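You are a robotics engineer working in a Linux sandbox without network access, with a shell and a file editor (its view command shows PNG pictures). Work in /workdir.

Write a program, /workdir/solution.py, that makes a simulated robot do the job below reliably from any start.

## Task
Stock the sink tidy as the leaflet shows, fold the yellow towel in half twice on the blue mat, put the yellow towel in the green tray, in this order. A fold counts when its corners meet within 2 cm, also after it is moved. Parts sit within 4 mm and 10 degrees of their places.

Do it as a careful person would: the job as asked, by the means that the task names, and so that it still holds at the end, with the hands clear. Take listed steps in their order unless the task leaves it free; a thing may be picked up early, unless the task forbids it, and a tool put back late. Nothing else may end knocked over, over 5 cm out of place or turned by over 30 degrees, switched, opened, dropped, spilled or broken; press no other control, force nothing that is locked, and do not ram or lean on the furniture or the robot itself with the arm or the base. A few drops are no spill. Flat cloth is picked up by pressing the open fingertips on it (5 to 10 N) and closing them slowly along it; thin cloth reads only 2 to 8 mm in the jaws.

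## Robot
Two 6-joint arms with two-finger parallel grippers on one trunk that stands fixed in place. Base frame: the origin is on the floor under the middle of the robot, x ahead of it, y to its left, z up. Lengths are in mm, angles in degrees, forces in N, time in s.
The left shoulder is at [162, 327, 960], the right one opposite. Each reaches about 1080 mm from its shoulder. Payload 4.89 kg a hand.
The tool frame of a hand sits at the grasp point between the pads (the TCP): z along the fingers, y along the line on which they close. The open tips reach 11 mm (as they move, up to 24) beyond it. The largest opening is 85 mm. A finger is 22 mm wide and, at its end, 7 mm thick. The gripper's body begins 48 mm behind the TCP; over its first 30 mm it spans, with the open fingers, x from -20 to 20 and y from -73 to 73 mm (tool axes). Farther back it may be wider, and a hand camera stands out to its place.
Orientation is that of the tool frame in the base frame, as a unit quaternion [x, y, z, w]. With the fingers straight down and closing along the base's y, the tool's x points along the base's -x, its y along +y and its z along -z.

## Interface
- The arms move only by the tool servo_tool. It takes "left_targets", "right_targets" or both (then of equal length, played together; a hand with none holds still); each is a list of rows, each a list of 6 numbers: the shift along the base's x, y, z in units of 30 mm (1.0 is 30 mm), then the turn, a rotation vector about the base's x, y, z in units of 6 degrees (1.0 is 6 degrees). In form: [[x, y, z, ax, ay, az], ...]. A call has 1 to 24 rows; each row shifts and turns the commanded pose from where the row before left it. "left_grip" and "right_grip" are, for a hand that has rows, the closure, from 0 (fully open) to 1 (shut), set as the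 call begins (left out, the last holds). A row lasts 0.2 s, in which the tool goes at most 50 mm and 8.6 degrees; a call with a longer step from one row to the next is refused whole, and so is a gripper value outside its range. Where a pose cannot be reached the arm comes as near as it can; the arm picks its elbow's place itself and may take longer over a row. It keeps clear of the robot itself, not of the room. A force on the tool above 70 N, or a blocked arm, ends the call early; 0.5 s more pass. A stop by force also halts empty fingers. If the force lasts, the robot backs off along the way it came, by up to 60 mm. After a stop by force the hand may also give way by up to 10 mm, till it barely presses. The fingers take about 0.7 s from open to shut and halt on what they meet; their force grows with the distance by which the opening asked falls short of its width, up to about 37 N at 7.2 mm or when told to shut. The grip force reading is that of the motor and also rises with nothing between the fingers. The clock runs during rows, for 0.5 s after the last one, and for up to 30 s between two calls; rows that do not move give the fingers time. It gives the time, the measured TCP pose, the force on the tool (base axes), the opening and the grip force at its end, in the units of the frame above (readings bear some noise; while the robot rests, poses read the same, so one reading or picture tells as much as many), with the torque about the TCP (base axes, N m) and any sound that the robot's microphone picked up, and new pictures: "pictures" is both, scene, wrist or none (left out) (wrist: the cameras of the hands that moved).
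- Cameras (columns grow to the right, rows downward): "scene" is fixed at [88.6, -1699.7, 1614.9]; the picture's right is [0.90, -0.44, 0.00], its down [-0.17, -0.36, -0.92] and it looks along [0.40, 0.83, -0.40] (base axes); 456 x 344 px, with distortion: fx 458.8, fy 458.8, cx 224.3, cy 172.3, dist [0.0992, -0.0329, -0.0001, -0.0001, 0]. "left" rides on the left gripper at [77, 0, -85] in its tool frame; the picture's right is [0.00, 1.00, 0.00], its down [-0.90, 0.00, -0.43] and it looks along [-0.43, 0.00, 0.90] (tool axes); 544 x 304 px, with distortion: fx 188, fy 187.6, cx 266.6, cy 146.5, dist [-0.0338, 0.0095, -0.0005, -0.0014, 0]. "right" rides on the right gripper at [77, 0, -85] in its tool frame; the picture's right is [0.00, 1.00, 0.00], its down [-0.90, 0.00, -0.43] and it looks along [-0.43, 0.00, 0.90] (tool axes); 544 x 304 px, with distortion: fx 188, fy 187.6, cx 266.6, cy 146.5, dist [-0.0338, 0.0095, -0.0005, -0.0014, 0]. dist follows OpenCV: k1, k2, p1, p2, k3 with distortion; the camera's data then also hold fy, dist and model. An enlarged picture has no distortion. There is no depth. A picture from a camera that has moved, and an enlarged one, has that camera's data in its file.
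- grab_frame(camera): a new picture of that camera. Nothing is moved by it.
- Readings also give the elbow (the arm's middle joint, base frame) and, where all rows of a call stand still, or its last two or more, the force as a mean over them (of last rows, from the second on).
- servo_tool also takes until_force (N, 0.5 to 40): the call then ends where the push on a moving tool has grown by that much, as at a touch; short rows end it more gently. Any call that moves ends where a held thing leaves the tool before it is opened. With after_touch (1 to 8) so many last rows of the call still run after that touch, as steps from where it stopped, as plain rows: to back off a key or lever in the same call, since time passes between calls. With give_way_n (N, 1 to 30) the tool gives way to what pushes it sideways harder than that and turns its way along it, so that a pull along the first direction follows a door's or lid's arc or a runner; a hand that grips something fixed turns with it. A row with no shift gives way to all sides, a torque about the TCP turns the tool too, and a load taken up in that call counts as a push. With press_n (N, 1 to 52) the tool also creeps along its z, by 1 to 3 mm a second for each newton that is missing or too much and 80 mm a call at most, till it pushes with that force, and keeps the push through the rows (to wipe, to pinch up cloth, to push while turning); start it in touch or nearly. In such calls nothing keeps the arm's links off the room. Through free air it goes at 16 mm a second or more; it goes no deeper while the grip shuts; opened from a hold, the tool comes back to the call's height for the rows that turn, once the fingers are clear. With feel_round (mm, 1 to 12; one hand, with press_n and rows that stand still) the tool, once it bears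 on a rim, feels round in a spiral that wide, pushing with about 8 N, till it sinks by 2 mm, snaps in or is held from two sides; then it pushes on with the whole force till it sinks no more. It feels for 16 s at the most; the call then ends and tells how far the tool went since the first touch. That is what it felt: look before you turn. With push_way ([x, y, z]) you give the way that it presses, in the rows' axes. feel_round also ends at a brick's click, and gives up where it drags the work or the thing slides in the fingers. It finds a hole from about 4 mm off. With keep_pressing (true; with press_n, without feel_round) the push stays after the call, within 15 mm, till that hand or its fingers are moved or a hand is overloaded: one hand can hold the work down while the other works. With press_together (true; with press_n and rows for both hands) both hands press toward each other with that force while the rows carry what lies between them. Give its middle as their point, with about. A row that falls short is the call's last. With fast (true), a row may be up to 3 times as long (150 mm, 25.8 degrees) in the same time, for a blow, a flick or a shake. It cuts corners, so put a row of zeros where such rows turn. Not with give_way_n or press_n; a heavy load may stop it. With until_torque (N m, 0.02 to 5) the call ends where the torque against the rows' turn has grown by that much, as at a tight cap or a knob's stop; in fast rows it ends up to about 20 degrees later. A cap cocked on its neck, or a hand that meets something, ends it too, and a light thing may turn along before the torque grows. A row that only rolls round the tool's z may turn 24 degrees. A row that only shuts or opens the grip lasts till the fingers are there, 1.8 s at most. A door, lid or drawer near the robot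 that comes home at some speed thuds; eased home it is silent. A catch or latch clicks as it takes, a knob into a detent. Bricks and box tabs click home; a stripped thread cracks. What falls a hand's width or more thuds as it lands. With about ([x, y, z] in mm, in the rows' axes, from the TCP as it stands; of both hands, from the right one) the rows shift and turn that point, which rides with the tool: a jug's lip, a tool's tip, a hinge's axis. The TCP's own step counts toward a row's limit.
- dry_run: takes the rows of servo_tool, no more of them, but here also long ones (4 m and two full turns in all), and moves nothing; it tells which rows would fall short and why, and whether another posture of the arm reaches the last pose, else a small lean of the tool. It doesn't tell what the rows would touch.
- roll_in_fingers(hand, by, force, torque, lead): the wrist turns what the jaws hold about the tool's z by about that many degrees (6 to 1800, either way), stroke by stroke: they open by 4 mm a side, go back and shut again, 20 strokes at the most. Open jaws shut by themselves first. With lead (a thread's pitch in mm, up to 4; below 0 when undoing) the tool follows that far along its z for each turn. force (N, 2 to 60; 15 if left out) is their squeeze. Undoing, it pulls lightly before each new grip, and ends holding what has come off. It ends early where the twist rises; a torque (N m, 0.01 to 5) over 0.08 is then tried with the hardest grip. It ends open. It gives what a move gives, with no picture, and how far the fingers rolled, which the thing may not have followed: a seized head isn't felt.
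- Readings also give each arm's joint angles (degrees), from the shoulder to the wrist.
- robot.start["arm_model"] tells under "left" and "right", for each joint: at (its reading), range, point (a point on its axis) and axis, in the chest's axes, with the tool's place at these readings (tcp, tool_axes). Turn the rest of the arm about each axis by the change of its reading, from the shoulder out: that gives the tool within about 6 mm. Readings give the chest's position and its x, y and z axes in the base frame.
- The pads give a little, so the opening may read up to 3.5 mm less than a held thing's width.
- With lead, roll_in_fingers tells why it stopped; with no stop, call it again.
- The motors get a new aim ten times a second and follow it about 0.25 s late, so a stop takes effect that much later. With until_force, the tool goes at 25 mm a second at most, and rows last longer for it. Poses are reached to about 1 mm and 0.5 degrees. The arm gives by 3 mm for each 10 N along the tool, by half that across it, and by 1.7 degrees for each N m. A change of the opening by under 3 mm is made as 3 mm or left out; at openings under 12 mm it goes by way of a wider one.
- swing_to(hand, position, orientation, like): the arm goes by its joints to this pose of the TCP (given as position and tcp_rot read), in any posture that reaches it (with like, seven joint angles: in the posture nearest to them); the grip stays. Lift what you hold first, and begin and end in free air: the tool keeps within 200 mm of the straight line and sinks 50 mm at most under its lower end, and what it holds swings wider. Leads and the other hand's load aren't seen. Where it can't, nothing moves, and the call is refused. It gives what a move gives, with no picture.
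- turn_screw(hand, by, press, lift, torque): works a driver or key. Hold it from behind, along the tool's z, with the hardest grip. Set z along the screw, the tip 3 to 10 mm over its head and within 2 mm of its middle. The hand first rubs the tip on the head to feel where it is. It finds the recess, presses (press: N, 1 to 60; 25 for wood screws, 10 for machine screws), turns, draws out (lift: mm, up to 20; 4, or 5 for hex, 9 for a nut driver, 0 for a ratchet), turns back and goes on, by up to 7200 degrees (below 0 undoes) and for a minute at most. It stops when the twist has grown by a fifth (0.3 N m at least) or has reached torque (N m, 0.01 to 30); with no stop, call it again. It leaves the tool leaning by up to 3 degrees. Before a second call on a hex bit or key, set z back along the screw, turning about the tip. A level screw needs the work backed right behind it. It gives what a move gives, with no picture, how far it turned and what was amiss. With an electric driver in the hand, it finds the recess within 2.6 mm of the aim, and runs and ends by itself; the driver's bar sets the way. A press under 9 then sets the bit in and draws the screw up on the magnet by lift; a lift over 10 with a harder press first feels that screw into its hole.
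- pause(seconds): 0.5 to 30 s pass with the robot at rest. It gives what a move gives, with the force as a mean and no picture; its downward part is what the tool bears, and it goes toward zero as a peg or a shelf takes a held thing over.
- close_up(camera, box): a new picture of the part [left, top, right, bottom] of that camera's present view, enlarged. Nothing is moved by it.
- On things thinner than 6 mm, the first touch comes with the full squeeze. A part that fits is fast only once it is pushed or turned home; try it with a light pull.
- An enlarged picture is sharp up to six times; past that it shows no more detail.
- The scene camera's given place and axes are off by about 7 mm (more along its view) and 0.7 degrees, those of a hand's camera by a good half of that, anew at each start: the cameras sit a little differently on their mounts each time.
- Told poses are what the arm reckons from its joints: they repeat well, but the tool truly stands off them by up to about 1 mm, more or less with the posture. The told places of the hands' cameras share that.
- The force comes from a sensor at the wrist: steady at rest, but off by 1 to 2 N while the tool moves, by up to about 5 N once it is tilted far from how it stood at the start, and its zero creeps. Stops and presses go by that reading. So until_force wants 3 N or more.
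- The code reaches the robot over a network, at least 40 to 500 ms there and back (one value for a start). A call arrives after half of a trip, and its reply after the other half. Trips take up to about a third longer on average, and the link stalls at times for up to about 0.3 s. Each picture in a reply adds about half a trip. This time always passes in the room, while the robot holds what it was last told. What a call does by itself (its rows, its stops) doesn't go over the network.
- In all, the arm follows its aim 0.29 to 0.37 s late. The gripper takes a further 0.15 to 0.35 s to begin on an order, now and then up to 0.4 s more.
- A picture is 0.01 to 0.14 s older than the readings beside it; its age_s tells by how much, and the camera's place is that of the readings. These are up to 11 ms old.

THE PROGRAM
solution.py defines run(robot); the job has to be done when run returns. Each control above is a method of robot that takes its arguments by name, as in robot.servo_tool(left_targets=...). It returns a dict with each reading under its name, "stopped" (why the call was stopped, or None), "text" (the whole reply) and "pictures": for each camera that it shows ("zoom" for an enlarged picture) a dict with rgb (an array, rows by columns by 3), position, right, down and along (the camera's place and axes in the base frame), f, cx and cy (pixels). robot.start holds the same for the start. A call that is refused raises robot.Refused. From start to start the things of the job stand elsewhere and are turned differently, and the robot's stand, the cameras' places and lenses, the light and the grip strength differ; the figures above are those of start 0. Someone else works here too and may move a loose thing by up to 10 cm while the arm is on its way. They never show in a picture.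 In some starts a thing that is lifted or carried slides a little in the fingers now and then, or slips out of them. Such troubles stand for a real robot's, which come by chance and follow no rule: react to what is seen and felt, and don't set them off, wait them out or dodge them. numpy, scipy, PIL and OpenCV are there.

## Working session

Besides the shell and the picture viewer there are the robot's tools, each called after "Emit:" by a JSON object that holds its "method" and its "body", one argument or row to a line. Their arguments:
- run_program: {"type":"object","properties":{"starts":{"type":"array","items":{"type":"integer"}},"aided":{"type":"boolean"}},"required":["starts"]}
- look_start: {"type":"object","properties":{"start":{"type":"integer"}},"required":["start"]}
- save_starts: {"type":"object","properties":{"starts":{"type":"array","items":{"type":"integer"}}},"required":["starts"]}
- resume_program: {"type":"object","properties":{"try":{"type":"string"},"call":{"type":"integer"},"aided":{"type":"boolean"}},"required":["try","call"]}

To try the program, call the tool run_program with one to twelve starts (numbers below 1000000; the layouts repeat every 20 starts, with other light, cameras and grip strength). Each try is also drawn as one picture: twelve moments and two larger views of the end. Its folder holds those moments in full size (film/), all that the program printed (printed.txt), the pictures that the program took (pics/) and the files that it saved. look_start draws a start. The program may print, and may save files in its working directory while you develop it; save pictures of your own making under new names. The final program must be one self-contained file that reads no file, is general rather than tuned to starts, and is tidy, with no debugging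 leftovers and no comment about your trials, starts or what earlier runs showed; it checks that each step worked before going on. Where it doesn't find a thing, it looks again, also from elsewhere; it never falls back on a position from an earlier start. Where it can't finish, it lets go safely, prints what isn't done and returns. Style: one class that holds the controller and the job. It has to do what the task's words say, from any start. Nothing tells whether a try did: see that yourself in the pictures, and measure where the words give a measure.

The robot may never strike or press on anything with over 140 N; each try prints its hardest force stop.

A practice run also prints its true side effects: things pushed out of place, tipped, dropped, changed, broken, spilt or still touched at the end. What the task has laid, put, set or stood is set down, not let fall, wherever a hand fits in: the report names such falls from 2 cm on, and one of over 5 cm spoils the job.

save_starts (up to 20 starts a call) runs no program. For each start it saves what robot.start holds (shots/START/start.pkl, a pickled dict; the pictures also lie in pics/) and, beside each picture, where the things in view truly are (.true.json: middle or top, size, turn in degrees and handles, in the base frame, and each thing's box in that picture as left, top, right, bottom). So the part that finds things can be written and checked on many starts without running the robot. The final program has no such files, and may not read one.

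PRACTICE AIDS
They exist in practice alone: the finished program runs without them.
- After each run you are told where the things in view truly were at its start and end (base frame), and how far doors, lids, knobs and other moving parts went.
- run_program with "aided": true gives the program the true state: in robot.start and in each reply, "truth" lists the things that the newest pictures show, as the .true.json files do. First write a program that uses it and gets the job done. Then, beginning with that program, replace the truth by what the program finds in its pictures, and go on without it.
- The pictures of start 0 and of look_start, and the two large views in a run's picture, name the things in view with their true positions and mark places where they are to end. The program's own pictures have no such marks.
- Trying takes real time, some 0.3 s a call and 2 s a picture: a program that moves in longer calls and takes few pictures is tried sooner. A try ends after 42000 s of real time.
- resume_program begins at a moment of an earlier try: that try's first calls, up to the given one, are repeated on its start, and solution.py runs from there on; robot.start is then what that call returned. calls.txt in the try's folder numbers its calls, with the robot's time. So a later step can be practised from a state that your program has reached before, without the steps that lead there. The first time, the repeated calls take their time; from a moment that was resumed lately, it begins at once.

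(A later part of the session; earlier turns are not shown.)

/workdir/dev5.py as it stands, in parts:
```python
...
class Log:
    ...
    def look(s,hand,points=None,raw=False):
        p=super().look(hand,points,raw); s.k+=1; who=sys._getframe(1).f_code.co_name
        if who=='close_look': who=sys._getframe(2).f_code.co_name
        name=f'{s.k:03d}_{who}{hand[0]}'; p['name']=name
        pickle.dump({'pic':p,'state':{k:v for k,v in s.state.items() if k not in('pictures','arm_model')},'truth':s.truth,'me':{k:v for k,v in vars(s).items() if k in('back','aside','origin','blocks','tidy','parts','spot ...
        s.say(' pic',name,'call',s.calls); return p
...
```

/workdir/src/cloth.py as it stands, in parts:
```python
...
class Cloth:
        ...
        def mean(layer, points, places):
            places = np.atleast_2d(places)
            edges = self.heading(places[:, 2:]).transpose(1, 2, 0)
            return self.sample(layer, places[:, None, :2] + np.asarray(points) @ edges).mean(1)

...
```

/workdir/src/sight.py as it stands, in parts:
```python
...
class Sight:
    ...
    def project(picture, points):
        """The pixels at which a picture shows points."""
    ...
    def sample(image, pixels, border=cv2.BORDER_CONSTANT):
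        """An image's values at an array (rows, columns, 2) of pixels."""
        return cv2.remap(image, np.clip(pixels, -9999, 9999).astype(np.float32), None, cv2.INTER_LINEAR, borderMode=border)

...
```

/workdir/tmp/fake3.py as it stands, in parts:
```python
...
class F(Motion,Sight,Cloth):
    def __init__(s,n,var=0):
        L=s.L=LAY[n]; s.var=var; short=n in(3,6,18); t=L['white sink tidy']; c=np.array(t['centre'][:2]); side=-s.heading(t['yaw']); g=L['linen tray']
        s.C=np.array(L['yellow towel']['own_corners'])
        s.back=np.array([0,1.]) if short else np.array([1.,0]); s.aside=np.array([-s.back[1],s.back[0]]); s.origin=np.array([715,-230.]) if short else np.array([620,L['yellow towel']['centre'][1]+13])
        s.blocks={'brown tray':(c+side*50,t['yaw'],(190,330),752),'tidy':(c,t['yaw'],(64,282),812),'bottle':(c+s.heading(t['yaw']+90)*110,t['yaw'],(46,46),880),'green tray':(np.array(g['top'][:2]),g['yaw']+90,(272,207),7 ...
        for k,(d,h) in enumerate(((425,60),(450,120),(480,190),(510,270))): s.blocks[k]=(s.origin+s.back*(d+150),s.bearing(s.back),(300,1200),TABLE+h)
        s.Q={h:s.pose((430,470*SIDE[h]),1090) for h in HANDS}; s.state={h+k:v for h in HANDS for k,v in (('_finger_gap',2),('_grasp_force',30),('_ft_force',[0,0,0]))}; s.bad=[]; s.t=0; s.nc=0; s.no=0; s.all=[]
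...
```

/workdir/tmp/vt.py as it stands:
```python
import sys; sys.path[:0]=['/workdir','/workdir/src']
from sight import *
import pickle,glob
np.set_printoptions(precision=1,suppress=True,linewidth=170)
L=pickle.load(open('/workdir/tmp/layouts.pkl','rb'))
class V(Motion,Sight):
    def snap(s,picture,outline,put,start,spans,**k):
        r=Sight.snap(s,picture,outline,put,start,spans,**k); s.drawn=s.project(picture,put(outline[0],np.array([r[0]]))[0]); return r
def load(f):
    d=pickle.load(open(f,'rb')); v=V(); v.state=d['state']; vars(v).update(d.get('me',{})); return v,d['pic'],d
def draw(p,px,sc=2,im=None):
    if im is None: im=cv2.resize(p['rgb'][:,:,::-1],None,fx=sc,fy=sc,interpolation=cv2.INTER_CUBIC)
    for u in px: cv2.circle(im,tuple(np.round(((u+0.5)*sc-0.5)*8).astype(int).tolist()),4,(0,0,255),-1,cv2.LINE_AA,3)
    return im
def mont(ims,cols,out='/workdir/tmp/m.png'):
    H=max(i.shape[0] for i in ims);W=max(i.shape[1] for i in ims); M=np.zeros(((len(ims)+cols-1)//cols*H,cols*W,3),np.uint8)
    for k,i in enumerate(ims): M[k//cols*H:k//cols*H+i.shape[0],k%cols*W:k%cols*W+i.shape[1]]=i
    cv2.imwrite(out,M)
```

Emit:
{"method": "run_program", "body": {
  "starts": [160,161,163,165,167,171,174,178],
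  "aided": true
}}

```text
start 160: the program ran to its end; ended at 118 s after 59 calls; force stops 0; side effects: kit towel is still touched; picture: runs/030_start160/film.png
truly, at the start (base frame, mm): white sink tidy middle [868.0, 110.0, 762.0], turned -85.0 degrees; small dish soap bottle middle [986.0, 213.0, 808.0], turned -85.0 degrees; wooden palm brush middle [908.0, 206.0, 775.0], turned 95.0 degrees; black sink stopper middle [835.0, 200.0, 760.0], turned 95.0 degrees; blue scouring block middle [773.0, 194.0, 765.0], turned -85.0 degrees; pink soap bar middle [718.0, 189.0, 764.0], turned -85.0 degrees; yellow towel middle [837.0, -178.0, 760.0], its own corners [[784.0, -105.0, 743.0], [948.0, -95.0, 742.0], [913.0, -183.0, 767.0], [741.0, -262.0, 741.0]], 25% lying open; linen tray top [834.0, -457.0, 744.0], turned -68.0 degrees; green tray middle [834.0, -457.0, 754.0], turned -68.0 degrees; small brown tray middle [862.0, 160.0, 746.0], turned -85.0 degrees
truly, at the end (base frame, mm): white sink tidy middle [868.0, 110.0, 762.0], turned -85.0 degrees; small dish soap bottle middle [986.0, 213.0, 808.0], turned -85.0 degrees; wooden palm brush middle [908.0, 206.0, 775.0], turned 95.0 degrees; black sink stopper middle [835.0, 200.0, 760.0], turned 95.0 degrees; blue scouring block middle [773.0, 194.0, 765.0], turned -85.0 degrees; pink soap bar middle [718.0, 189.0, 764.0], turned -85.0 degrees; yellow towel middle [698.0, -151.0, 728.0], its own corners [[839.0, 26.0, 741.0], [897.0, -262.0, 741.0], [581.0, -211.0, 654.0], [609.0, -82.0, 624.0]], 63% lying open; blue mat top [860.0, -165.0, 740.0], turned -90.0 degrees; linen tray top [834.0, -457.0, 744.0], turned -68.0 degrees; small brown tray middle [862.0, 160.0,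 746.0], turned -85.0 degrees; green tray middle [834.0, -457.0, 754.0], turned -68.0 degrees
 ~~~~~~~~~~~~~~^^
  File "/workdir/src/cloth.py", line 291, in fold_once
    raise Trouble("the towel's long edges were not both gripped")
motion.Trouble: the towel's long edges were not both gripped

start 161: the program ran to its end; ended at 135 s after 70 calls; force stops 0; side effects: kit towel is still touched; picture: runs/030_start161/film.png
truly, at the start (base frame, mm): white sink tidy middle [856.0, 110.0, 762.0], turned -91.0 degrees; small dish soap bottle middle [984.0, 200.0, 808.0], turned -91.0 degrees; wooden palm brush middle [906.0, 201.0, 775.0], turned 89.0 degrees; black sink stopper middle [832.0, 202.0, 760.0], turned 89.0 degrees; blue scouring block middle [770.0, 204.0, 765.0], turned -91.0 degrees; pink soap bar middle [715.0, 205.0, 764.0], turned -91.0 degrees; yellow towel middle [837.0, -177.0, 760.0], its own corners [[784.0, -105.0, 743.0], [948.0, -94.0, 742.0], [913.0, -183.0, 767.0], [742.0, -261.0, 741.0]], 25% lying open; linen tray top [806.0, -458.0, 744.0], turned -75.0 degrees; green tray middle [806.0, -458.0, 754.0], turned -75.0 degrees; small brown tray middle [856.0, 160.0, 746.0], turned -91.0 degrees
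truly, at the end (base frame, mm): white sink tidy middle [856.0, 110.0, 762.0], turned -91.0 degrees; small dish soap bottle middle [984.0, 200.0, 808.0], turned -91.0 degrees; wooden palm brush middle [906.0, 201.0, 775.0], turned 89.0 degrees; black sink stopper middle [832.0, 202.0, 760.0], turned 89.0 degrees; blue scouring block middle [770.0, 204.0, 765.0], turned -91.0 degrees; pink soap bar middle [715.0, 205.0, 764.0], turned -91.0 degrees; yellow towel middle [750.0, -124.0, 745.0], its own corners [[658.0, 10.0, 741.0], [709.0, -251.0, 751.0], [641.0, -263.0, 742.0], [661.0, 9.0, 742.0]], 48% lying open; blue mat top [860.0, -165.0, 740.0], turned -90.0 degrees; linen tray top [806.0, -458.0, 744.0], turned -75.0 degrees; green tray middle [806.0, -458.0, 754.0], turned -75.0 degrees; small brown tray middle [856.0, 160.0, 746.0], turned -91.0 degrees
truly, parts that move: brown pizza box left lid wing turns from 90 (shut) to 0 (open) degrees: 0 at the start, 0 to 0 on the way, 0 at the end; brown pizza box lid turns from 90 (shut) to 0 (open) degrees: 0 at the start, 0 to 0 on the way, 0 at the end; brown pizza box right lid wing turns from 90 (shut) to 0 (open) degrees: 0 at the start, 0 to 0 on the way, 0 at the end; brown pizza box lid flap turns from 90 (shut) to 0 (open) degrees: 0 at the start, 0 to 0 on the way, 0 at the end
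~~~~~~^^^^^^
  File "/workdir/src/cloth.py", line 318, in fold_twice
    raise Trouble("the folded towel's edges were not both gripped")
motion.Trouble: the folded towel's edges were not both gripped

start 163: the program ran to its end; ended at 162 s after 69 calls; force stops 0; side effects: kit towel is still touched; picture: runs/030_start163/film.png
truly, at the start (base frame, mm): white sink tidy middle [442.0, -69.0, 762.0], turned 0.0 degrees; small dish soap bottle middle [350.0, 58.0, 808.0], turned 0.0 degrees; wooden palm brush middle [350.0, -20.0, 775.0], turned 180.0 degrees; black sink stopper middle [350.0, -94.0, 760.0], turned 180.0 degrees; blue scouring block middle [350.0, -156.0, 765.0], turned 0.0 degrees; pink soap bar middle [350.0, -211.0, 764.0], turned 0.0 degrees; yellow towel middle [728.0, -13.0, 760.0], its own corners [[655.0, -66.0, 743.0], [645.0, 98.0, 742.0], [733.0, 63.0, 767.0], [812.0, -109.0, 741.0]], 25% lying open; blue mat top [715.0, 10.0, 740.0], turned 0.0 degrees; linen tray top [1021.0, 18.0, 744.0], turned 26.0 degrees; pizza box leaflet middle [920.0, 368.0, 873.0], turned 0.0 degrees; sink tidy leaflet middle [452.0, 335.0, 873.0], turned 8.0 degrees
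truly, at the end (base frame, mm): white sink tidy middle [442.0, -69.0, 762.0], turned 0.0 degrees; small dish soap bottle middle [350.0, 58.0, 808.0], turned 0.0 degrees; wooden palm brush middle [350.0, -20.0, 775.0], turned 180.0 degrees; black sink stopper middle [350.0, -94.0, 760.0], turned 180.0 degrees; blue scouring block middle [350.0, -156.0, 765.0], turned 0.0 degrees; pink soap bar middle [350.0, -211.0, 764.0], turned 0.0 degrees; yellow towel middle [634.0, -48.0, 797.0], its own corners [[667.0, 101.0, 741.0], [664.0, 39.0, 969.0], [732.0, -144.0, 746.0], [623.0, -187.0, 743.0]], 30% lying open; blue mat top [715.0, 10.0, 740.0], turned 0.0 degrees; linen tray top [1021.0, 18.0, 744.0], turned 26.0 degrees; small brown tray middle [392.0, -70.0, 746.0], turned 0.0 degrees; sink tidy leaflet middle [452.0, 335.0, 873.0], turned 8.0 degrees; green tray middle [1021.0, 18.0, 754.0], turned 26.0 degrees; pizza box leaflet middle [920.0, 368.0, 873.0], turned 0.0 degrees
^^^^^^^^^^^^^^^
  File "/workdir/src/cloth.py", line 220, in take_second
    raise Trouble("the second corner of the towel was not found")
motion.Trouble: the second corner of the towel was not found

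start 165: the program ran to its end; ended at 120 s after 57 calls; force stops 0; side effects: kit towel is still touched; picture: runs/030_start165/film.png
truly, at the start (base frame, mm): white sink tidy middle [838.0, 20.0, 762.0], turned -87.0 degrees; small dish soap bottle middle [960.0, 118.0, 808.0], turned -87.0 degrees; wooden palm brush middle [882.0, 114.0, 775.0], turned 93.0 degrees; black sink stopper middle [808.0, 110.0, 760.0], turned 93.0 degrees; blue scouring block middle [747.0, 107.0, 765.0], turned -87.0 degrees; pink soap bar middle [692.0, 104.0, 764.0], turned -87.0 degrees; yellow towel middle [837.0, -277.0, 760.0], its own corners [[784.0, -205.0, 743.0], [948.0, -194.0, 742.0], [913.0, -283.0, 767.0], [742.0, -361.0, 741.0]], 25% lying open; linen tray top [819.0, -536.0, 744.0], turned -114.0 degrees; green tray middle [819.0, -536.0, 754.0], turned -114.0 degrees; small brown tray middle [835.0, 70.0, 746.0], turned -87.0 degrees
truly, at the end (base frame, mm): white sink tidy middle [838.0, 20.0, 762.0], turned -87.0 degrees; small dish soap bottle middle [960.0, 118.0, 808.0], turned -87.0 degrees; wooden palm brush middle [882.0, 114.0, 775.0], turned 93.0 degrees; black sink stopper middle [808.0, 110.0, 760.0], turned 93.0 degrees; blue scouring block middle [747.0, 107.0, 765.0], turned -87.0 degrees; pink soap bar middle [692.0, 104.0, 764.0], turned -87.0 degrees; yellow towel middle [701.0, -169.0, 792.0], its own corners [[892.0, -54.0, 741.0], [886.0, -241.0, 888.0], [534.0, -229.0, 899.0], [554.0, -141.0, 679.0]], 55% lying open; blue mat top [860.0, -265.0, 740.0], turned -90.0 degrees; linen tray top [819.0, -536.0, 744.0], turned -114.0 degrees; green tray middle [819.0, -536.0, 754.0], turned -114.0 degrees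; small brown tray middle [835.0, 70.0, 746.0], turned -87.0 degrees; sink tidy leaflet middle [1189.0, 5.0, 873.0], turned -93.0 degrees; pizza box leaflet middle [1219.0, -470.0, 873.0], turned -90.0 degrees
~^^^^^^^^^^^^^^^^^^^^^^^^^^^^^^^^^^^^^^^^^^^^^^^^
  File "/workdir/src/motion.py", line 213, in must
    raise Trouble("a move ended early: " + stopped)
motion.Trouble: a move ended early: fell short

start 167: the program ran to its end; ended at 292 s after 145 calls; force stops 0; side effects: none; picture: runs/030_start167/film.png
truly, at the start (base frame, mm): white sink tidy middle [795.0, 109.0, 762.0], turned -93.0 degrees; small dish soap bottle middle [927.0, 194.0, 808.0], turned -93.0 degrees; wooden palm brush middle [849.0, 198.0, 775.0], turned 87.0 degrees; black sink stopper middle [775.0, 202.0, 760.0], turned 87.0 degrees; blue scouring block middle [713.0, 206.0, 765.0], turned -93.0 degrees; pink soap bar middle [658.0, 208.0, 764.0], turned -93.0 degrees; yellow towel middle [837.0, -178.0, 760.0], its own corners [[784.0, -105.0, 743.0], [948.0, -95.0, 742.0], [913.0, -183.0, 767.0], [741.0, -262.0, 741.0]], 25% lying open; blue mat top [860.0, -165.0, 740.0], turned -90.0 degrees; linen tray top [922.0, -435.0, 744.0], turned -69.0 degrees; small brown tray middle [797.0, 159.0, 746.0], turned -93.0 degrees
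truly, at the end (base frame, mm): white sink tidy middle [795.0, 109.0, 762.0], turned -93.0 degrees; small dish soap bottle middle [927.0, 194.0, 808.0], turned -93.0 degrees; wooden palm brush middle [849.0, 198.0, 775.0], turned 87.0 degrees; black sink stopper middle [775.0, 202.0, 760.0], turned 87.0 degrees; blue scouring block middle [713.0, 206.0, 765.0], turned -93.0 degrees; pink soap bar middle [658.0, 208.0, 764.0], turned -93.0 degrees; yellow towel middle [899.0, -402.0, 758.0], its own corners [[827.0, -357.0, 769.0], [822.0, -541.0, 763.0], [826.0, -550.0, 768.0], [838.0, -347.0, 757.0]], 34% lying open; blue mat top [860.0, -165.0, 740.0], turned -90.0 degrees; linen tray top [922.0, -435.0, 744.0], turned -69.0 degrees; green tray middle [922.0, -435.0, 754.0], turned -69.0 degrees; pizza box leaflet middle [1219.0, -370.0, 873.0], turned -90.0 degrees; white stem middle [840.0, -770.0, 773.0], turned 90.0 degrees; new seal middle [760.0, -770.0, 754.0], turned 90.0 degrees; steel spring middle [685.0, -745.0, 748.0], turned 90.0 degrees

start 171: the program ran to its end; ended at 191 s after 88 calls; force stops 0; side effects: kit towel is still touched; picture: runs/030_start171/film.png
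truly, at the start (base frame, mm): white sink tidy middle [829.0, 105.0, 762.0], turned -84.0 degrees; small dish soap bottle middle [946.0, 209.0, 808.0], turned -84.0 degrees; wooden palm brush middle [868.0, 202.0, 775.0], turned 96.0 degrees; black sink stopper middle [795.0, 194.0, 760.0], turned 96.0 degrees; blue scouring block middle [733.0, 188.0, 765.0], turned -84.0 degrees; pink soap bar middle [678.0, 182.0, 764.0], turned -84.0 degrees; yellow towel middle [837.0, -177.0, 760.0], its own corners [[784.0, -105.0, 743.0], [948.0, -94.0, 742.0], [913.0, -183.0, 767.0], [742.0, -261.0, 741.0]], 25% lying open; linen tray top [792.0, -416.0, 744.0], turned -105.0 degrees; green tray middle [792.0, -416.0, 754.0], turned -105.0 degrees; small brown tray middle [823.0, 155.0, 746.0], turned -84.0 degrees
truly, at the end (base frame, mm): white sink tidy middle [829.0, 105.0, 762.0], turned -84.0 degrees; small dish soap bottle middle [946.0, 209.0, 808.0], turned -84.0 degrees; wooden palm brush middle [868.0, 202.0, 775.0], turned 96.0 degrees; black sink stopper middle [795.0, 194.0, 760.0], turned 96.0 degrees; blue scouring block middle [733.0, 188.0, 765.0], turned -84.0 degrees; pink soap bar middle [678.0, 182.0, 764.0], turned -84.0 degrees; yellow towel middle [704.0, -128.0, 731.0], its own corners [[835.0, 54.0, 741.0], [876.0, -206.0, 745.0], [562.0, -234.0, 682.0], [608.0, -40.0, 637.0]], 63% lying open; blue mat top [860.0, -165.0, 740.0], turned -90.0 degrees; linen tray top [792.0, -416.0, 744.0], turned -105.0 degrees; green tray middle [792.0, -416.0, 754.0], turned -105.0 degrees; small brown tray middle [823.0, 155.0, 746.0], turned -84.0 degrees; brown pizza box left lid wing middle [958.0, 99.0, 471.0], turned to 0.0 degrees (shut 90.0,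 open 0.0)
truly, parts that move: brown pizza box left lid wing turns from 90 (shut) to 0 (open) degrees: 0 at the start, 0 to 0 on the way, 0 at the end; brown pizza box lid turns from 90 (shut) to 0 (open) degrees: 0 at the start, 0 to 0 on the way, 0 at the end; brown pizza box right lid wing turns from 90 (shut) to 0 (open) degrees: 0 at the start, 0 to 0 on the way, 0 at the end
 ~~~~~~~~~~~~~~^^
  File "/workdir/src/cloth.py", line 291, in fold_once
    raise Trouble("the towel's long edges were not both gripped")
motion.Trouble: the towel's long edges were not both gripped

start 174: the program ran to its end; ended at 186 s after 90 calls; force stops 0; side effects: none; picture: runs/030_start174/film.png
truly, at the start (base frame, mm): white sink tidy middle [871.0, 230.0, 762.0], turned -77.0 degrees; small dish soap bottle middle [974.0, 349.0, 808.0], turned -77.0 degrees; wooden palm brush middle [898.0, 331.0, 775.0], turned 103.0 degrees; black sink stopper middle [826.0, 314.0, 760.0], turned 103.0 degrees; blue scouring block middle [765.0, 299.0, 765.0], turned -77.0 degrees; pink soap bar middle [712.0, 287.0, 764.0], turned -77.0 degrees; yellow towel middle [837.0, -78.0, 760.0], its own corners [[784.0, -5.0, 743.0], [948.0, 5.0, 742.0], [913.0, -83.0, 767.0], [741.0, -162.0, 741.0]], 25% lying open; linen tray top [859.0, -405.0, 744.0], turned -85.0 degrees; small brown tray middle [859.0, 278.0, 746.0], turned -77.0 degrees
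truly, at the end (base frame, mm): white sink tidy middle [871.0, 230.0, 762.0], turned -77.0 degrees; small dish soap bottle middle [974.0, 349.0, 808.0], turned -77.0 degrees; wooden palm brush middle [898.0, 331.0, 775.0], turned 103.0 degrees; black sink stopper middle [826.0, 314.0, 760.0], turned 103.0 degrees; blue scouring block middle [765.0, 299.0, 765.0], turned -77.0 degrees; pink soap bar middle [712.0, 287.0, 764.0], turned -77.0 degrees; yellow towel middle [771.0, -84.0, 743.0], its own corners [[691.0, 79.0, 741.0], [703.0, -201.0, 752.0], [669.0, -238.0, 741.0], [668.0, 44.0, 741.0]], 51% lying open; blue mat top [860.0, -65.0, 740.0], turned -90.0 degrees; linen tray top [859.0, -405.0, 744.0], turned -85.0 degrees; green tray middle [859.0, -405.0, 754.0], turned -85.0 degrees; small brown tray middle [859.0, 278.0, 746.0], turned -77.0 degrees; pizza box leaflet middle [1219.0, -270.0, 873.0], turned -90.0 degrees; sink tidy leaflet middle [1201.0, 183.0, 873.0], turned -89.0 degrees
^^^^^^^^^^^^^^^^^^^^^^^^^^^^^^^^^^^^^^^^^^^^^^^^^
  File "/workdir/src/motion.py", line 213, in must
    raise Trouble("a move ended early: " + stopped)
motion.Trouble: a move ended early: fell short

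start 178: the program ran to its end; ended at 151 s after 77 calls; force stops 0; side effects: kit towel is still touched; picture: runs/030_start178/film.png
truly, at the start (base frame, mm): white sink tidy middle [431.0, -6.0, 762.0], turned 3.0 degrees; small dish soap bottle middle [332.0, 116.0, 808.0], turned 3.0 degrees; wooden palm brush middle [336.0, 38.0, 775.0], turned -177.0 degrees; black sink stopper middle [340.0, -36.0, 760.0], turned -177.0 degrees; blue scouring block middle [343.0, -97.0, 765.0], turned 3.0 degrees; pink soap bar middle [346.0, -152.0, 764.0], turned 3.0 degrees; yellow towel middle [728.0, -13.0, 760.0], its own corners [[655.0, -66.0, 743.0], [645.0, 98.0, 742.0], [733.0, 63.0, 767.0], [812.0, -109.0, 741.0]], 25% lying open; blue mat top [715.0, 10.0, 740.0], turned 0.0 degrees; linen tray top [1025.0, 1.0, 744.0], turned -13.0 degrees; sink tidy leaflet middle [453.0, 357.0, 873.0], turned -3.0 degrees; pizza box leaflet middle [920.0, 368.0, 873.0], turned 0.0 degrees
truly, at the end (base frame, mm): white sink tidy middle [431.0, -6.0, 762.0], turned 3.0 degrees; small dish soap bottle middle [332.0, 116.0, 808.0], turned 3.0 degrees; pink soap bar middle [346.0, -152.0, 764.0], turned 3.0 degrees; yellow towel middle [661.0, -142.0, 733.0], its own corners [[501.0, 25.0, 741.0], [793.0, 46.0, 741.0], [824.0, -265.0, 670.0], [609.0, -251.0, 678.0]], 74% lying open; blue mat top [715.0, 10.0, 740.0], turned 0.0 degrees; linen tray top [1025.0, 1.0, 744.0], turned -13.0 degrees; small brown tray middle [381.0, -9.0, 746.0], turned 3.0 degrees; green tray middle [1025.0, 1.0, 754.0], turned -13.0 degrees
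 ~~~~~~~~~~~~~~^^
  File "/workdir/src/cloth.py", line 291, in fold_once
    raise Trouble("the towel's long edges were not both gripped")
motion.Trouble: the towel's long edges were not both gripped
```

```bash
cd /workdir; cat > tmp/cs.sh <<'E'
#!/bin/bash
# cs.sh RUN pattern
for d in /workdir/runs/$1_start*; do echo "== ${d##*start}"; grep -E "^($2)" $d/log.txt | sed 's/, /,/g' | cut -c1-${3:-200}; done
E
chmod +x tmp/cs.sh; tmp/cs.sh 030 'TAUT|SHEET|PINCH|PEEK laid|TRAY'
```

```text
== 160
PINCH (36,2.5) {'r': ([318,16,3],[161,9,-12],2.3)} t 29.9 call 21
PINCH (36,2.5) {'l': ([97,17,3],[106,8,2],2.3)} t 68.6 call 39
TAUT 353 [(1,[0,-1,1]),(2,[-16,0,2])]
PEEK laid [[240,154,0],[266,-134,10],[-83,-118,10],[-49,14,-113]] 0.76
SHEET fold_once [[240,153,0],[279,-138,0],[-43,-108,-89],[-13,45,-128]] 0.66 spread 395 tips [[240,146],[271,-17],[64,108],[89,0]] t 99.9 call 51
PINCH (40,0) {'l': ([51,95,10],[-75,0,-1],0.0),'r': ([74,13,2],[105,-3,10],1.9)} t 118.3 call 59
== 161
PINCH (36,2.5) {'r': ([320,-4,3],[161,9,-11],2.2)} t 29.8 call 22
PINCH (36,2.5) {'l': ([128,-68,1],[-71,8,3],3.0)} t 53.9 call 35
TAUT 355 [(1,[0,-1,2]),(2,[-7,0,0])]
PEEK laid [[289,154,0],[266,-134,9],[-85,-140,11],[-34,93,-61]] 0.84
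SHEET fold_once [[287,153,0],[291,-140,0],[-30,-147,-96],[-16,116,-69]] 0.77 spread 447 tips [[285,155],[287,-135],[58,117],[164,-134]] t 84.8 call 47
PINCH (40,0) {'l': ([90,140,2],[91,0,4],1.9),'r': ([91,-115,1],[-89,0,0],1.5)} t 101.6 call 53
PEEK laid [[38,127,0],[90,-142,6],[21,-157,1],[42,126,1]] 0.48
SHEET fold_twice [[38,127,0],[90,-142,7],[22,-157,1],[42,126,1]] 0.5 spread 284 tips [[226,131],[217,-160],[51,131],[44,-155]] t 120.0 call 63
PINCH (36,5.5) {'l': ([72,-29,4],[89,14,0],0.0)} t 134.8 call 70
== 163
PINCH (36,2.5) {'l': ([312,0,3],[71,10,5],2.9)} t 29.6 call 21
PINCH (36,2.5) {'r': ([21,22,2],[-38,5,6],2.4)} t 57.6 call 34
TAUT 378 [(1,[-5,1,1]),(3,[24,0,-8])]
== 165
PINCH (36,2.5) {'r': ([315,-4,1],[161,1,-9],2.0)} t 36.0 call 22
PINCH (36,2.5) {'l': ([8,36,0],[-88,8,0],3.3)} t 63.6 call 35
TAUT 377 [(1,[3,0,-5]),(3,[7,13,18])]
PINCH (36,2.5) {'l': ([96,-42,0],[-57,11,-2],2.4)} t 101.7 call 51
TAUT 357 [(1,[4,-1,-6]),(2,[-7,0,1])]
== 167
PINCH (36,2.5) {'r': ([318,8,3],[161,9,-11],2.8)} t 25.5 call 21
PINCH (36,2.5) {'l': ([121,-57,3],[90,8,0],2.0)} t 48.8 call 34
TAUT 362 [(1,[5,-1,3]),(2,[15,0,-21])]
PINCH (36,2.5) {'l': ([113,-102,2],[81,7,-5],2.8)} t 83.0 call 50
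TAUT 378 [(1,[5,-1,3]),(3,[-14,46,34])]
PINCH (36,2.5) {'l': ([115,-12,2],[113,8,3],3.6)} t 150.4 call 78
TAUT 355 [(1,[5,-1,3]),(2,[10,0,0])]
PEEK laid [[289,127,0],[266,-139,8],[-84,-144,11],[-31,86,-82]] 0.81
SHEET fold_once [[288,126,0],[281,-161,0],[-22,-166,-97],[-5,103,-88]] 0.75 spread 437 tips [[286,120],[281,-165],[-19,119],[-22,-166]] t 176.3 call 89
PINCH (40,0) {'l': ([90,110,1],[89,0,0],2.8),'r': ([85,-153,3],[89,0,0],2.8)} t 192.6 call 95
PEEK laid [[48,161,0],[76,-121,5],[38,-150,0],[43,142,1]] 0.49
SHEET fold_twice [[48,161,0],[76,-121,5],[38,-150,0],[43,142,1]] 0.5 spread 311 tips [[232,147],[229,-147],[31,146],[37,-155]] t 210.8 call 105
PINCH (36,5.5) {'l': ([55,-20,6],[-89,14,0],4.4)} t 225.5 call 112
PINCH (40,0) {'r': ([216,-1,2],[1,0,0],1.2)} t 236.6 call 117
PEEK laid [[9,-37,1],[41,-57,17],[28,-59,3],[-4,8,17]] 0.25
TRAY [([-1,-2],0.3,[275,212]),([1,-3],0.1,[274,208])]
SHEET put_in_tray [[9,-37,0],[40,-59,16],[30,-73,4],[-6,10,15]] 0.26 spread 91 tips [[222,55],[217,-71],[24,92],[28,-74]] t 259.6 call 130
PINCH (56,5) {'r': ([57,-51,5],[-53,10,7],2.4)} t 273.5 call 136
PEEK laid [[209,-237,28],[242,-403,39],[244,-403,55],[220,-227,16]] 0.32
SHEET fold_towel [[209,-237,28],[205,-421,22],[209,-430,27],[220,-227,16]] 0.34 spread 204 tips [[322,-158],[400,-385],[253,-144],[202,-432]] t 292.2 call 145
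== 171
PINCH (36,2.5) {'r': ([316,2,4],[160,9,-12],2.0)} t 31.9 call 22
PINCH (36,2.5) {'l': ([108,-55,1],[-94,8,-1],2.0)} t 57.0 call 35
TAUT 371 [(1,[-15,0,15]),(2,[-9,0,-16])]
PINCH (36,2.5) {'l': ([68,-17,0],[-92,8,0],1.5)} t 100.9 call 54
TAUT 374 [(1,[-17,1,15]),(2,[-4,13,7])]
PINCH (36,2.5) {'l': ([161,71,1],[71,8,-3],2.8)} t 137.4 call 69
TAUT 354 [(1,[-13,-11,13]),(2,[-10,0,0])]
PEEK laid [[245,159,0],[279,-114,0],[-82,-124,12],[-36,22,-117]] 0.76
SHEET fold_once [[245,158,0],[259,-114,0],[-58,-123,-82],[-17,62,-132]] 0.67 spread 421 tips [[242,154],[289,-101],[130,134],[110,-113]] t 169.5 call 81
PINCH (40,0) {'l': ([58,82,0],[101,0,0],2.4),'r': ([91,-103,2],[100,0,0],0.0)} t 190.6 call 88
== 174
PINCH (36,2.5) {'r': ([317,64,5],[162,24,-16],1.9)} t 34.8 call 22
PINCH (36,2.5) {'l': ([63,52,3],[-89,8,0],7.2)} t 63.1 call 37
TAUT 379 [(1,[0,-1,3]),(3,[10,-18,26])]
PINCH (36,2.5) {'l': ([99,-47,2],[-93,8,-1],2.4)} t 99.0 call 53
TAUT 357 [(1,[-1,0,3]),(2,[-8,0,-19])]
PEEK laid [[285,150,0],[266,-133,8],[-86,-141,30],[-48,96,-82]] 0.88
SHEET fold_once [[284,150,0],[269,-139,0],[-37,-157,-88],[-12,117,-91]] 0.77 spread 453 tips [[281,147],[273,-142],[52,137],[135,-134]] t 131.6 call 65
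PINCH (40,0) {'l': ([85,134,2],[88,0,0],1.9),'r': ([79,-117,4],[-91,0,0],1.9)} t 144.2 call 71
PEEK laid [[50,163,0],[59,-120,12],[25,-157,0],[31,123,0]] 0.51
SHEET fold_twice [[50,163,0],[59,-120,11],[25,-157,0],[31,123,0]] 0.52 spread 321 tips [[221,142],[213,-139],[82,157],[122,-152]] t 163.2 call 81
PINCH (36,5.5) {'l': ([150,-2,3],[80,14,-3],1.2)} t 178.9 call 88
== 178
PINCH (36,2.5) {'l': ([316,-1,5],[71,11,8],2.9)} t 24.1 call 21
PINCH (36,2.5) {'r': ([145,-50,2],[43,-6,6],0.8)} t 74.3 call 43
TAUT 0 [(1,[-5,0,3]),(3,[46,144,216])]
PINCH (36,2.5) {'r': ([144,-52,1],[37,-5,6],2.5)} t 104.2 call 58
TAUT 354 [(1,[-2,0,3]),(2,[-10,0,0])]
PEEK laid [[286,153,0],[266,-135,8],[-84,-144,11],[-26,54,-62]] 0.83
SHEET fold_once [[285,153,0],[290,-139,0],[-36,-147,-94],[-25,61,-66]] 0.79 spread 449 tips [[281,152],[286,-137],[-37,108],[-24,-144]] t 131.3 call 70
PINCH (40,0) {'l': ([85,139,2],[-179,0,0],0.0),'r': ([89,-127,1],[1,0,0],2.5)} t 150.8 call 77
```

```bash
cd /workdir && cat > tmp/wm.py <<'E'
# work-frame ortho montage: wm.py run starts names cols half mm_per_px [depth across]
from vt import *
run,starts,names,cols,half,sc=sys.argv[1:7]; half=int(half); sc=float(sc); tiles=[]; N=int(2*half/sc)
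dep,acr=map(float,sys.argv[7:9]) if len(sys.argv)>7 else (140,0)
S=starts.split(',') if starts!='all' else sorted(d.split('start')[-1] for d in glob.glob(f'/workdir/runs/{run}_start*'))
for s in S:
    for n in names.split(','):
        n,k=(n.split(':')+['0'])[:2]; g=sorted(glob.glob(f'/workdir/runs/{run}_start{s}/[0-9]*_{n}?.pkl'))
        for f in (g if k=='*' else g[int(k):][:1] if -len(g)<=int(k) else []):
            v,p,D=load(f); v.lane=D['me'].get('lane',None)
            T=[t for t in D['truth'] or [] if t['name']=='yellow towel']
            if not T: continue
            C=np.array(T[0]['own_corners'])
            c=v.origin+dep*v.back+(v.lane+acr)*v.aside if v.lane is not None and dep>-500 else np.array(T[0]['centre'][:2])
            if dep<-1500: c=C[:,:2].mean(0)
            i,j=np.mgrid[:N,:N]; X=c+(half-i*sc)[...,None]*v.back+(half-j*sc)[...,None]*v.aside
            o=v.sample(p['rgb'],v.project(p,np.dstack([X,742+0*i])))[:,:,::-1].copy()
            for i,q in enumerate(C):
                if 730<q[2]<790:
                    u=(int((half-(q[:2]-c)@v.aside)/sc),int((half-(q[:2]-c)@v.back)/sc)); cv2.circle(o,u,2,(0,0,255),-1); cv2.putText(o,f'{i}'+(f'+{int(q[2]-741)}' if q[2]>746 else ''),(u[0]+4,u[1]+14),0,0.45,(255,0,255),1)
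            t=f"{s} {f.split('/')[-1][:3]}"; cv2.putText(o,t,(2,12),0,0.45,(0,0,0),2); cv2.putText(o,t,(2,12),0,0.45,(255,255,255),1); tiles.append(o)
mont(tiles,int(cols))
E
sed -i "s/'spot','gains')/'lane','gains')/; s/if who=='close_look': who/if who in('close_look','look_down'): who/" dev5.py; ls runs/030_start167 | tr '\n' ' '; cd tmp; python wm.py 030 all look_down:-1 4 260 1.4
```

```text
001_calibratel.pkl 002_surveyl.pkl 003_calibrater.pkl 004_surveyr.pkl 005_surveyl.pkl 006_surveyr.pkl 007_calibrater.pkl 008_look_downr.pkl 009_look_downr.pkl 010_look_downl.pkl 011_look_downl.pkl 012_taut.png 013_look_downl.pkl 014_look_downl.pkl 015_taut.png 016_look_downl.pkl 017_look_downl.pkl 018_look_downl.pkl 019_look_downl.pkl 020_look_downl.pkl 021_look_downl.pkl 022_taut.png 023_laid.png 024_look_downr.pkl 025_laid.png 026_look_downr.pkl 027_laid.png 028_find_trayr.pkl 029_look_downr.pkl 030_laid.png 031_look_downr.pkl calls.txt film film.png log.txt pics printed.txt solution.py 
```

View /workdir/tmp/m.png

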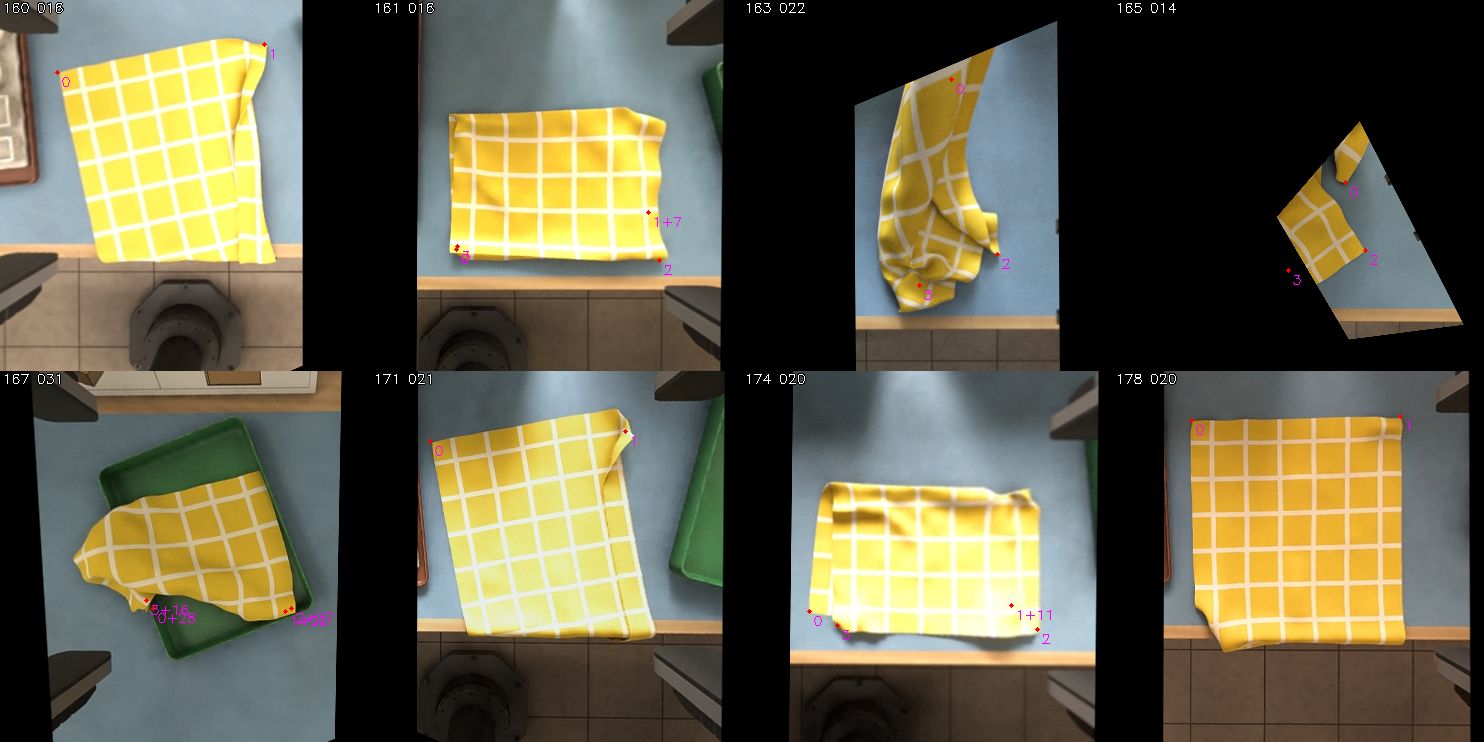

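```bash
cd /workdir/tmp && sed -i 's/v.lane=D\[.me.\].get(.lane.,None)/v.lane=D["me"].get("lane",None)/' wm.py && python wm.py 030 161,174 look_down:-2 4 220 0.9 -600 0; cp m.png m1.png; python wm.py 030 167 look_down:-4,look_down:-3,look_down:-2 4 220 0.9 -600 0; python - <<'E'
import cv2,numpy as np
a=cv2.imread('m1.png');b=cv2.imread('m.png'); N=a.shape[0]
cv2.imwrite('m.png',np.vstack([np.hstack([a[:,:2*N],b[:,:N]]),np.hstack([b[:,N:3*N],0*b[:,:N]])]))
E
grep -B3 -A3 'fell short' ../runs/030_start165/log.txt ../runs/030_start174/log.txt | cut -c22-260 | grep -E ' mv|!' ; ./cs.sh 030 'CORN take_(sec|cor)' 150 | head -70
```

```text
log.txt-  mv follow 117.1 {'l': [534, -45, 1075, -90, 0, 0], 'r': [885, -45, 1075, 90, 18, 8]} [('l', [247, 70]), ('r', [202, 27])] ap 56 err [0.8, 0.3] gap [2.4, 2.0] 
log.txt-   ! 120.2  ['left hand out of reach, approached as far as the arm can: row 10 (row 10: the arm would meet the other arm; short by 24.0 mm and 0.0 degrees)']
log.txt:  mv follow 120.2 {'l': [534, -341, 752, -90, 0, 0], 'r': [885, -341, 752, 90, 0, 0]} [('l', [67, 28]), ('r', [67, 23])] ap 19 err [189.9, 166.5] gap [2.4, 2.0] fell short
log.txt-  mv travel 184.5 {'r': [827, -72, 793, 169, -12, 2]} [('r', [107, 18])] ap 6 err [1.3] gap [0.0, 40.0] 
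log.txt-   ! 185.5  ['right hand out of reach, approached as far as the arm can: row 1 (row 1: the arm would meet the other arm; short by 8.0 mm and 0.0 degrees)']
log.txt:  mv pinch 185.5 {'r': [827, -72, 743, 169, -12, 2]} [('r', [57, 29])] ap -12 err [40.4] gap [0.0, 40.0] fell short
== 160
CORN take_corner [(1.77,'c1',2,1,[-199,-110]),(-0.04,'c1',75,1,[-105,-19]),(-2.62,'c2',30,26,[-37,42])] c2 [292,-52,26]
CORN take_second [(1.26,'c2',43,10,[-59,31]),(0.65,'c3',34,10,[-63,29]),(0.32,'c3',33,10,[-4,88])] c2 [69,-27,10]
CORN take_corner [(1.03,'c2',43,10,[-47,35]),(0.49,'c2',62,10,[66,156]),(0.37,'c3',32,10,[-103,-23])] c2 [69,-27,10]
CORN take_second [(1.65,'c2',3,0,[-70,12]),(1.31,'c3',77,9,[15,96]),(-0.76,'c3',46,9,[14,108])] c2 [70,24,0]
CORN take_corner [(1.36,'c2',2,0,[-72,14]),(-0.77,'c3',49,9,[16,108])] c2 [70,24,0]
== 161
CORN take_corner [(1.75,'c1',2,1,[-200,-110]),(0.46,'c1',70,1,[-111,-19]),(-1.61,'c2',23,26,[-31,53])] c2 [293,-72,26]
CORN take_second [(1.65,'c2',4,1,[21,103]),(1.45,'c3',27,12,[-85,6]),(0.95,'c2',67,1,[102,194])] c2 [112,-88,1]
CORN take_corner [(1.74,'c2',2,1,[21,107]),(0.73,'c2',70,1,[104,196]),(-0.5,'c3',72,12,[-86,6])] c2 [112,-88,1]
== 163
CORN take_corner [(1.77,'c1',1,1,[-199,-110]),(-0.42,'c1',78,1,[-110,-19])] c2 [291,-68,26]
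CORN take_second [(1.47,'c3',32,12,[-40,50]),(0.87,'c2',2,0,[-305,-223]),(0.23,'c2',77,0,[3,95])] c2 [112,-71,0]
CORN take_corner [(1.39,'c3',34,12,[-35,50]),(0.3,'c3',44,12,[-110,-19]),(-0.02,'c2',74,0,[14,106])] c2 [112,-71,0]
CORN take_second [(0.84,'c2',2,0,[44,125]),(0.69,'c3',42,4,[-101,-13]),(0.46,'c3',53,4,[-46,42])] c2 [107,-83,0]
CORN take_second [(0.72,'c3',59,0,[-2,91]),(0.55,'c2',1,0,[-296,-215]),(0.51,'c3',45,0,[-81,6])] c2 [169,-73,0]
CORN take_second [(0.69,'c1',94,227,[-179,-95]),(0.67,'c3',53,2,[-45,46]),(0.37,'c3',45,2,[-92,-6])] c2 [126,-109,7]
CORN take_second [(0.79,'c3',54,5,[-30,62]),(0.35,'c3',41,5,[-86,0]),(-0.69,'c2',6,0,[15,95])] c2 [146,-90,0]
CORN take_second [(1.25,'c2',71,7,[42,133]),(0.61,'c3',53,2,[-62,27]),(0.22,'c3',45,2,[-110,-22])] c2 [40,-29,7]
CORN take_corner [(1.13,'c2',72,7,[41,131]),(0.4,'c2',15,7,[-60,26])] c2 [40,-29,7]
CORN take_second [(0.49,'c3',58,2,[25,117]),(0.24,'c2',1,3,[18,97]),(0.23,'c2',53,3,[-275,-183])] c2 [101,-65,3]
CORN take_second [(0.58,'c2',49,1,[-287,-195]),(0.56,'c3',55,8,[-4,88]),(0.12,'c3',122,8,[-124,-43])] c2 [80,-73,1]
CORN take_second [(0.77,'c2',63,9,[-308,-216]),(0.66,'c1',87,228,[-192,-96]),(0.64,'c3',55,3,[-9,83])] c2 [55,-40,9]
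CORN take_second [(0.46,'c2',52,5,[-278,-187]),(0.44,'c3',52,2,[18,110]),(-0.51,'c2',4,5,[7,88])] c2 [84,-67,5]
== 165
CORN take_corner [(1.74,'c1',3,1,[-198,-110]),(0.18,'c1',71,1,[-105,-19])] c2 [293,-75,26]
CORN take_second [(1.22,'c3',40,3,[-84,11]),(1.14,'c2',3,0,[82,171]),(0.91,'c3',71,3,[4,85])] c2 [148,-52,0]
CORN take_corner [(1.47,'c3',37,3,[-90,5]),(-0.14,'c3',58,3,[8,88]),(-0.88,'c3',49,3,[94,186])] c2 [148,-52,0]
CORN take_second [(1.66,'c2',2,0,[32,120]),(1.27,'c3',70,0,[-42,38]),(0.71,'c0',2,3,[-34,48])] c2 [82,-60,0]
CORN take_corner [(1.66,'c2',1,0,[34,122]),(-0.82,'c3',42,0,[-60,27])] c2 [82,-60,0]
== 167
CORN take_corner [(1.77,'c1',1,1,[-199,-109]),(0.43,'c1',72,1,[-110,-19]),(-2.45,'c2',29,26,[-38,43])] c2 [294,-63,26]
CORN take_second [(1.2,'c2',4,22,[8,94]),(0.88,'c0',2,0,[-41,40]),(0.46,'c3',32,10,[-86,7])] c2 [100,-72,22]
CORN take_corner [(1.46,'c2',4,20,[0,90]),(0.35,'c2',72,20,[-93,-2]),(-0.36,'c0',50,0,[-162,-81])] c2 [100,-72,20]
CORN take_second [(1.25,'c3',90,11,[-6,86]),(1.08,'c0',15,29,[27,119]),(0.89,'c2',10,22,[-61,19])] c2 [72,30,22]
CORN take_corner [(1.54,'c3',85,11,[-10,82]),(0.28,'c3',18,11,[-104,-13]),(-1.68,'c0',29,28,[95,187])] c2 [72,30,22]
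CORN take_second [(0.54,'c2',1,0,[-45,38]),(0.13,'c2',43,0,[-88,5]),(0.02,'c3',19,0,[-32,59])] c2 [96,71,0]
CORN take_second [(0.71,'c2',33,0,[-134,-42]),(0.06,'c3',19,0,[-71,20]),(-1.0,'c3',19,0,[-24,68])] c2 [144,47,0]
CORN take_second [(-0.8,'c3',19,0,[-30,62]),(-0.96,'c0',83,0,[44,135]),(-0.99,'c1',89,226,[-116,-24])] c2 [89,37,2]
CORN take_second [(0.38,'c3',36,0,[-8,84]),(-0.12,'c3',14,0,[-40,48]),(-0.38,'c1',118,228,[60,152])] c2 [146,35,0]
CORN take_second [(1.65,'c2',2,1,[24,109]),(1.14,'c2',91,1,[14,94]),(0.39,'c3',56,14,[-66,26])] c2 [98,-34,1]
CORN take_corner [(1.6,'c2',3,1,[26,110]),(-0.12,'c3',19,14,[-74,12]),(-0.9,'c2',89,1,[72,153])] c2 [98,-34,1]
== 171
CORN take_corner [(0.97,'c1',1,1,[-199,-112]),(0.7,'c1',26,1,[71,163]),(0.24,'c1',78,1,[-100,-19])] c2 [291,-68,26]
CORN take_second [(1.7,'c2',2,10,[-1,79]),(0.7,'c3',123,2,[-92,0]),(0.62,'c3',35,2,[-35,47])] c2 [85,-62,10]
CORN take_corner [(1.72,'c2',4,10,[1,80]),(0.24,'c3',37,2,[-101,-12])] c2 [85,-62,10]
CORN take_second [(0.33,'c2',16,0,[-119,-27]),(-0.28,'c2',71,0,[-136,-44]),(-0.35,'c3',102,7,[76,167])] c2 [94,62,0]
CORN take_second [(1.69,'c2',0,0,[4,89]),(-0.01,'c3',66,8,[-127,-35]),(-0.75,'c2',33,0,[-55,36])] c2 [47,-28,0]
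CORN take_corner [(1.74,'c2',2,0,[0,86]),(-0.76,'c2',33,0,[-58,33]),(-0.92,'c3',49,8,[-114,-30])] c2 [47,-28,0]
CORN take_second [(1.39,'c2',3,0,[-105,-23]),(0.45,'c3',65,2,[-26,66]),(0.21,'c3',83,2,[94,175])] c2 [145,90,0]
CORN take_corner [(1.25,'c2',2,0,[-104,-23]),(0.1,'c3',65,2,[-25,67])] c2 [145,90,0]
== 174
CORN take_corner [(1.78,'c1',1,1,[-199,-110]),(0.55,'c1',70,1,[-110,-19]),(-0.62,'c2',29,26,[-55,26])] c2 [289,-5,26]
CORN take_second [(1.27,'c2',6,25,[-10,70]),(1.04,'c3',33,11,[-83,11]),(0.23,'c3',49,11,[-169,-77])] c2 [43,-31,25]
CORN take_corner [(1.13,'c2',11,25,[-5,75]),(0.62,'c3',37,11,[-90,-7]),(-0.7,'c2',69,25,[49,141])] c2 [43,-31,25]
CORN take_corner [(1.27,'c3',30,11,[-91,3]),(0.36,'c2',20,25,[3,94]),(-0.54,'c3',51,11,[-150,-69])] c2 [43,-31,25]
CORN take_second [(1.38,'c2',0,0,[1,81]),(1.36,'c3',48,10,[-128,-37]),(0.33,'c1',126,226,[69,149])] c2 [76,-57,0]
CORN take_corner [(1.41,'c2',1,0,[1,82]),(0.26,'c3',32,10,[-111,-20]),(-0.73,'c2',89,0,[73,154])] c2 [76,-57,0]
== 178
CORN take_corner [(1.77,'c1',2,1,[-198,-111]),(-0.61,'c1',79,1,[-111,-22])] c2 [291,-68,26]
CORN take_second [(1.61,'c3',32,12,[-59,33]),(-0.33,'c2',6,13,[34,115])] c2 [103,-72,13]
CORN take_second [(1.39,'c3',30,8,[-60,33]),(0.43,'c2',1,1,[14,99]),(0.32,'c2',69,1,[10,100])] c2 [79,-72,1]
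CORN take_second [(0.92,'c3',46,10,[-42,50]),(0.87,'c2',3,0,[-314,-224]),(-0.07,'c3',63,10,[-101,-9])] c2 [145,-54,0]
CORN take_second [(1.08,'c2',1,0,[48,129]),(0.94,'c3',54,2,[-61,36]),(-0.42,'c3',72,2,[9,101])] c2 [136,-75,0]
CORN take_corner [(1.24,'c2',0,0,[48,128]),(-0.15,'c3',69,2,[-20,60])] c2 [136,-75,0]
CORN take_second [(1.53,'c2',1,0,[43,124]),(0.96,'c3',46,0,[-38,55])] c2 [133,-75,0]
CORN take_corner [(1.52,'c2',1,0,[41,123]),(-0.14,'c3',72,0,[-34,46])] c2 [133,-75,0]
```

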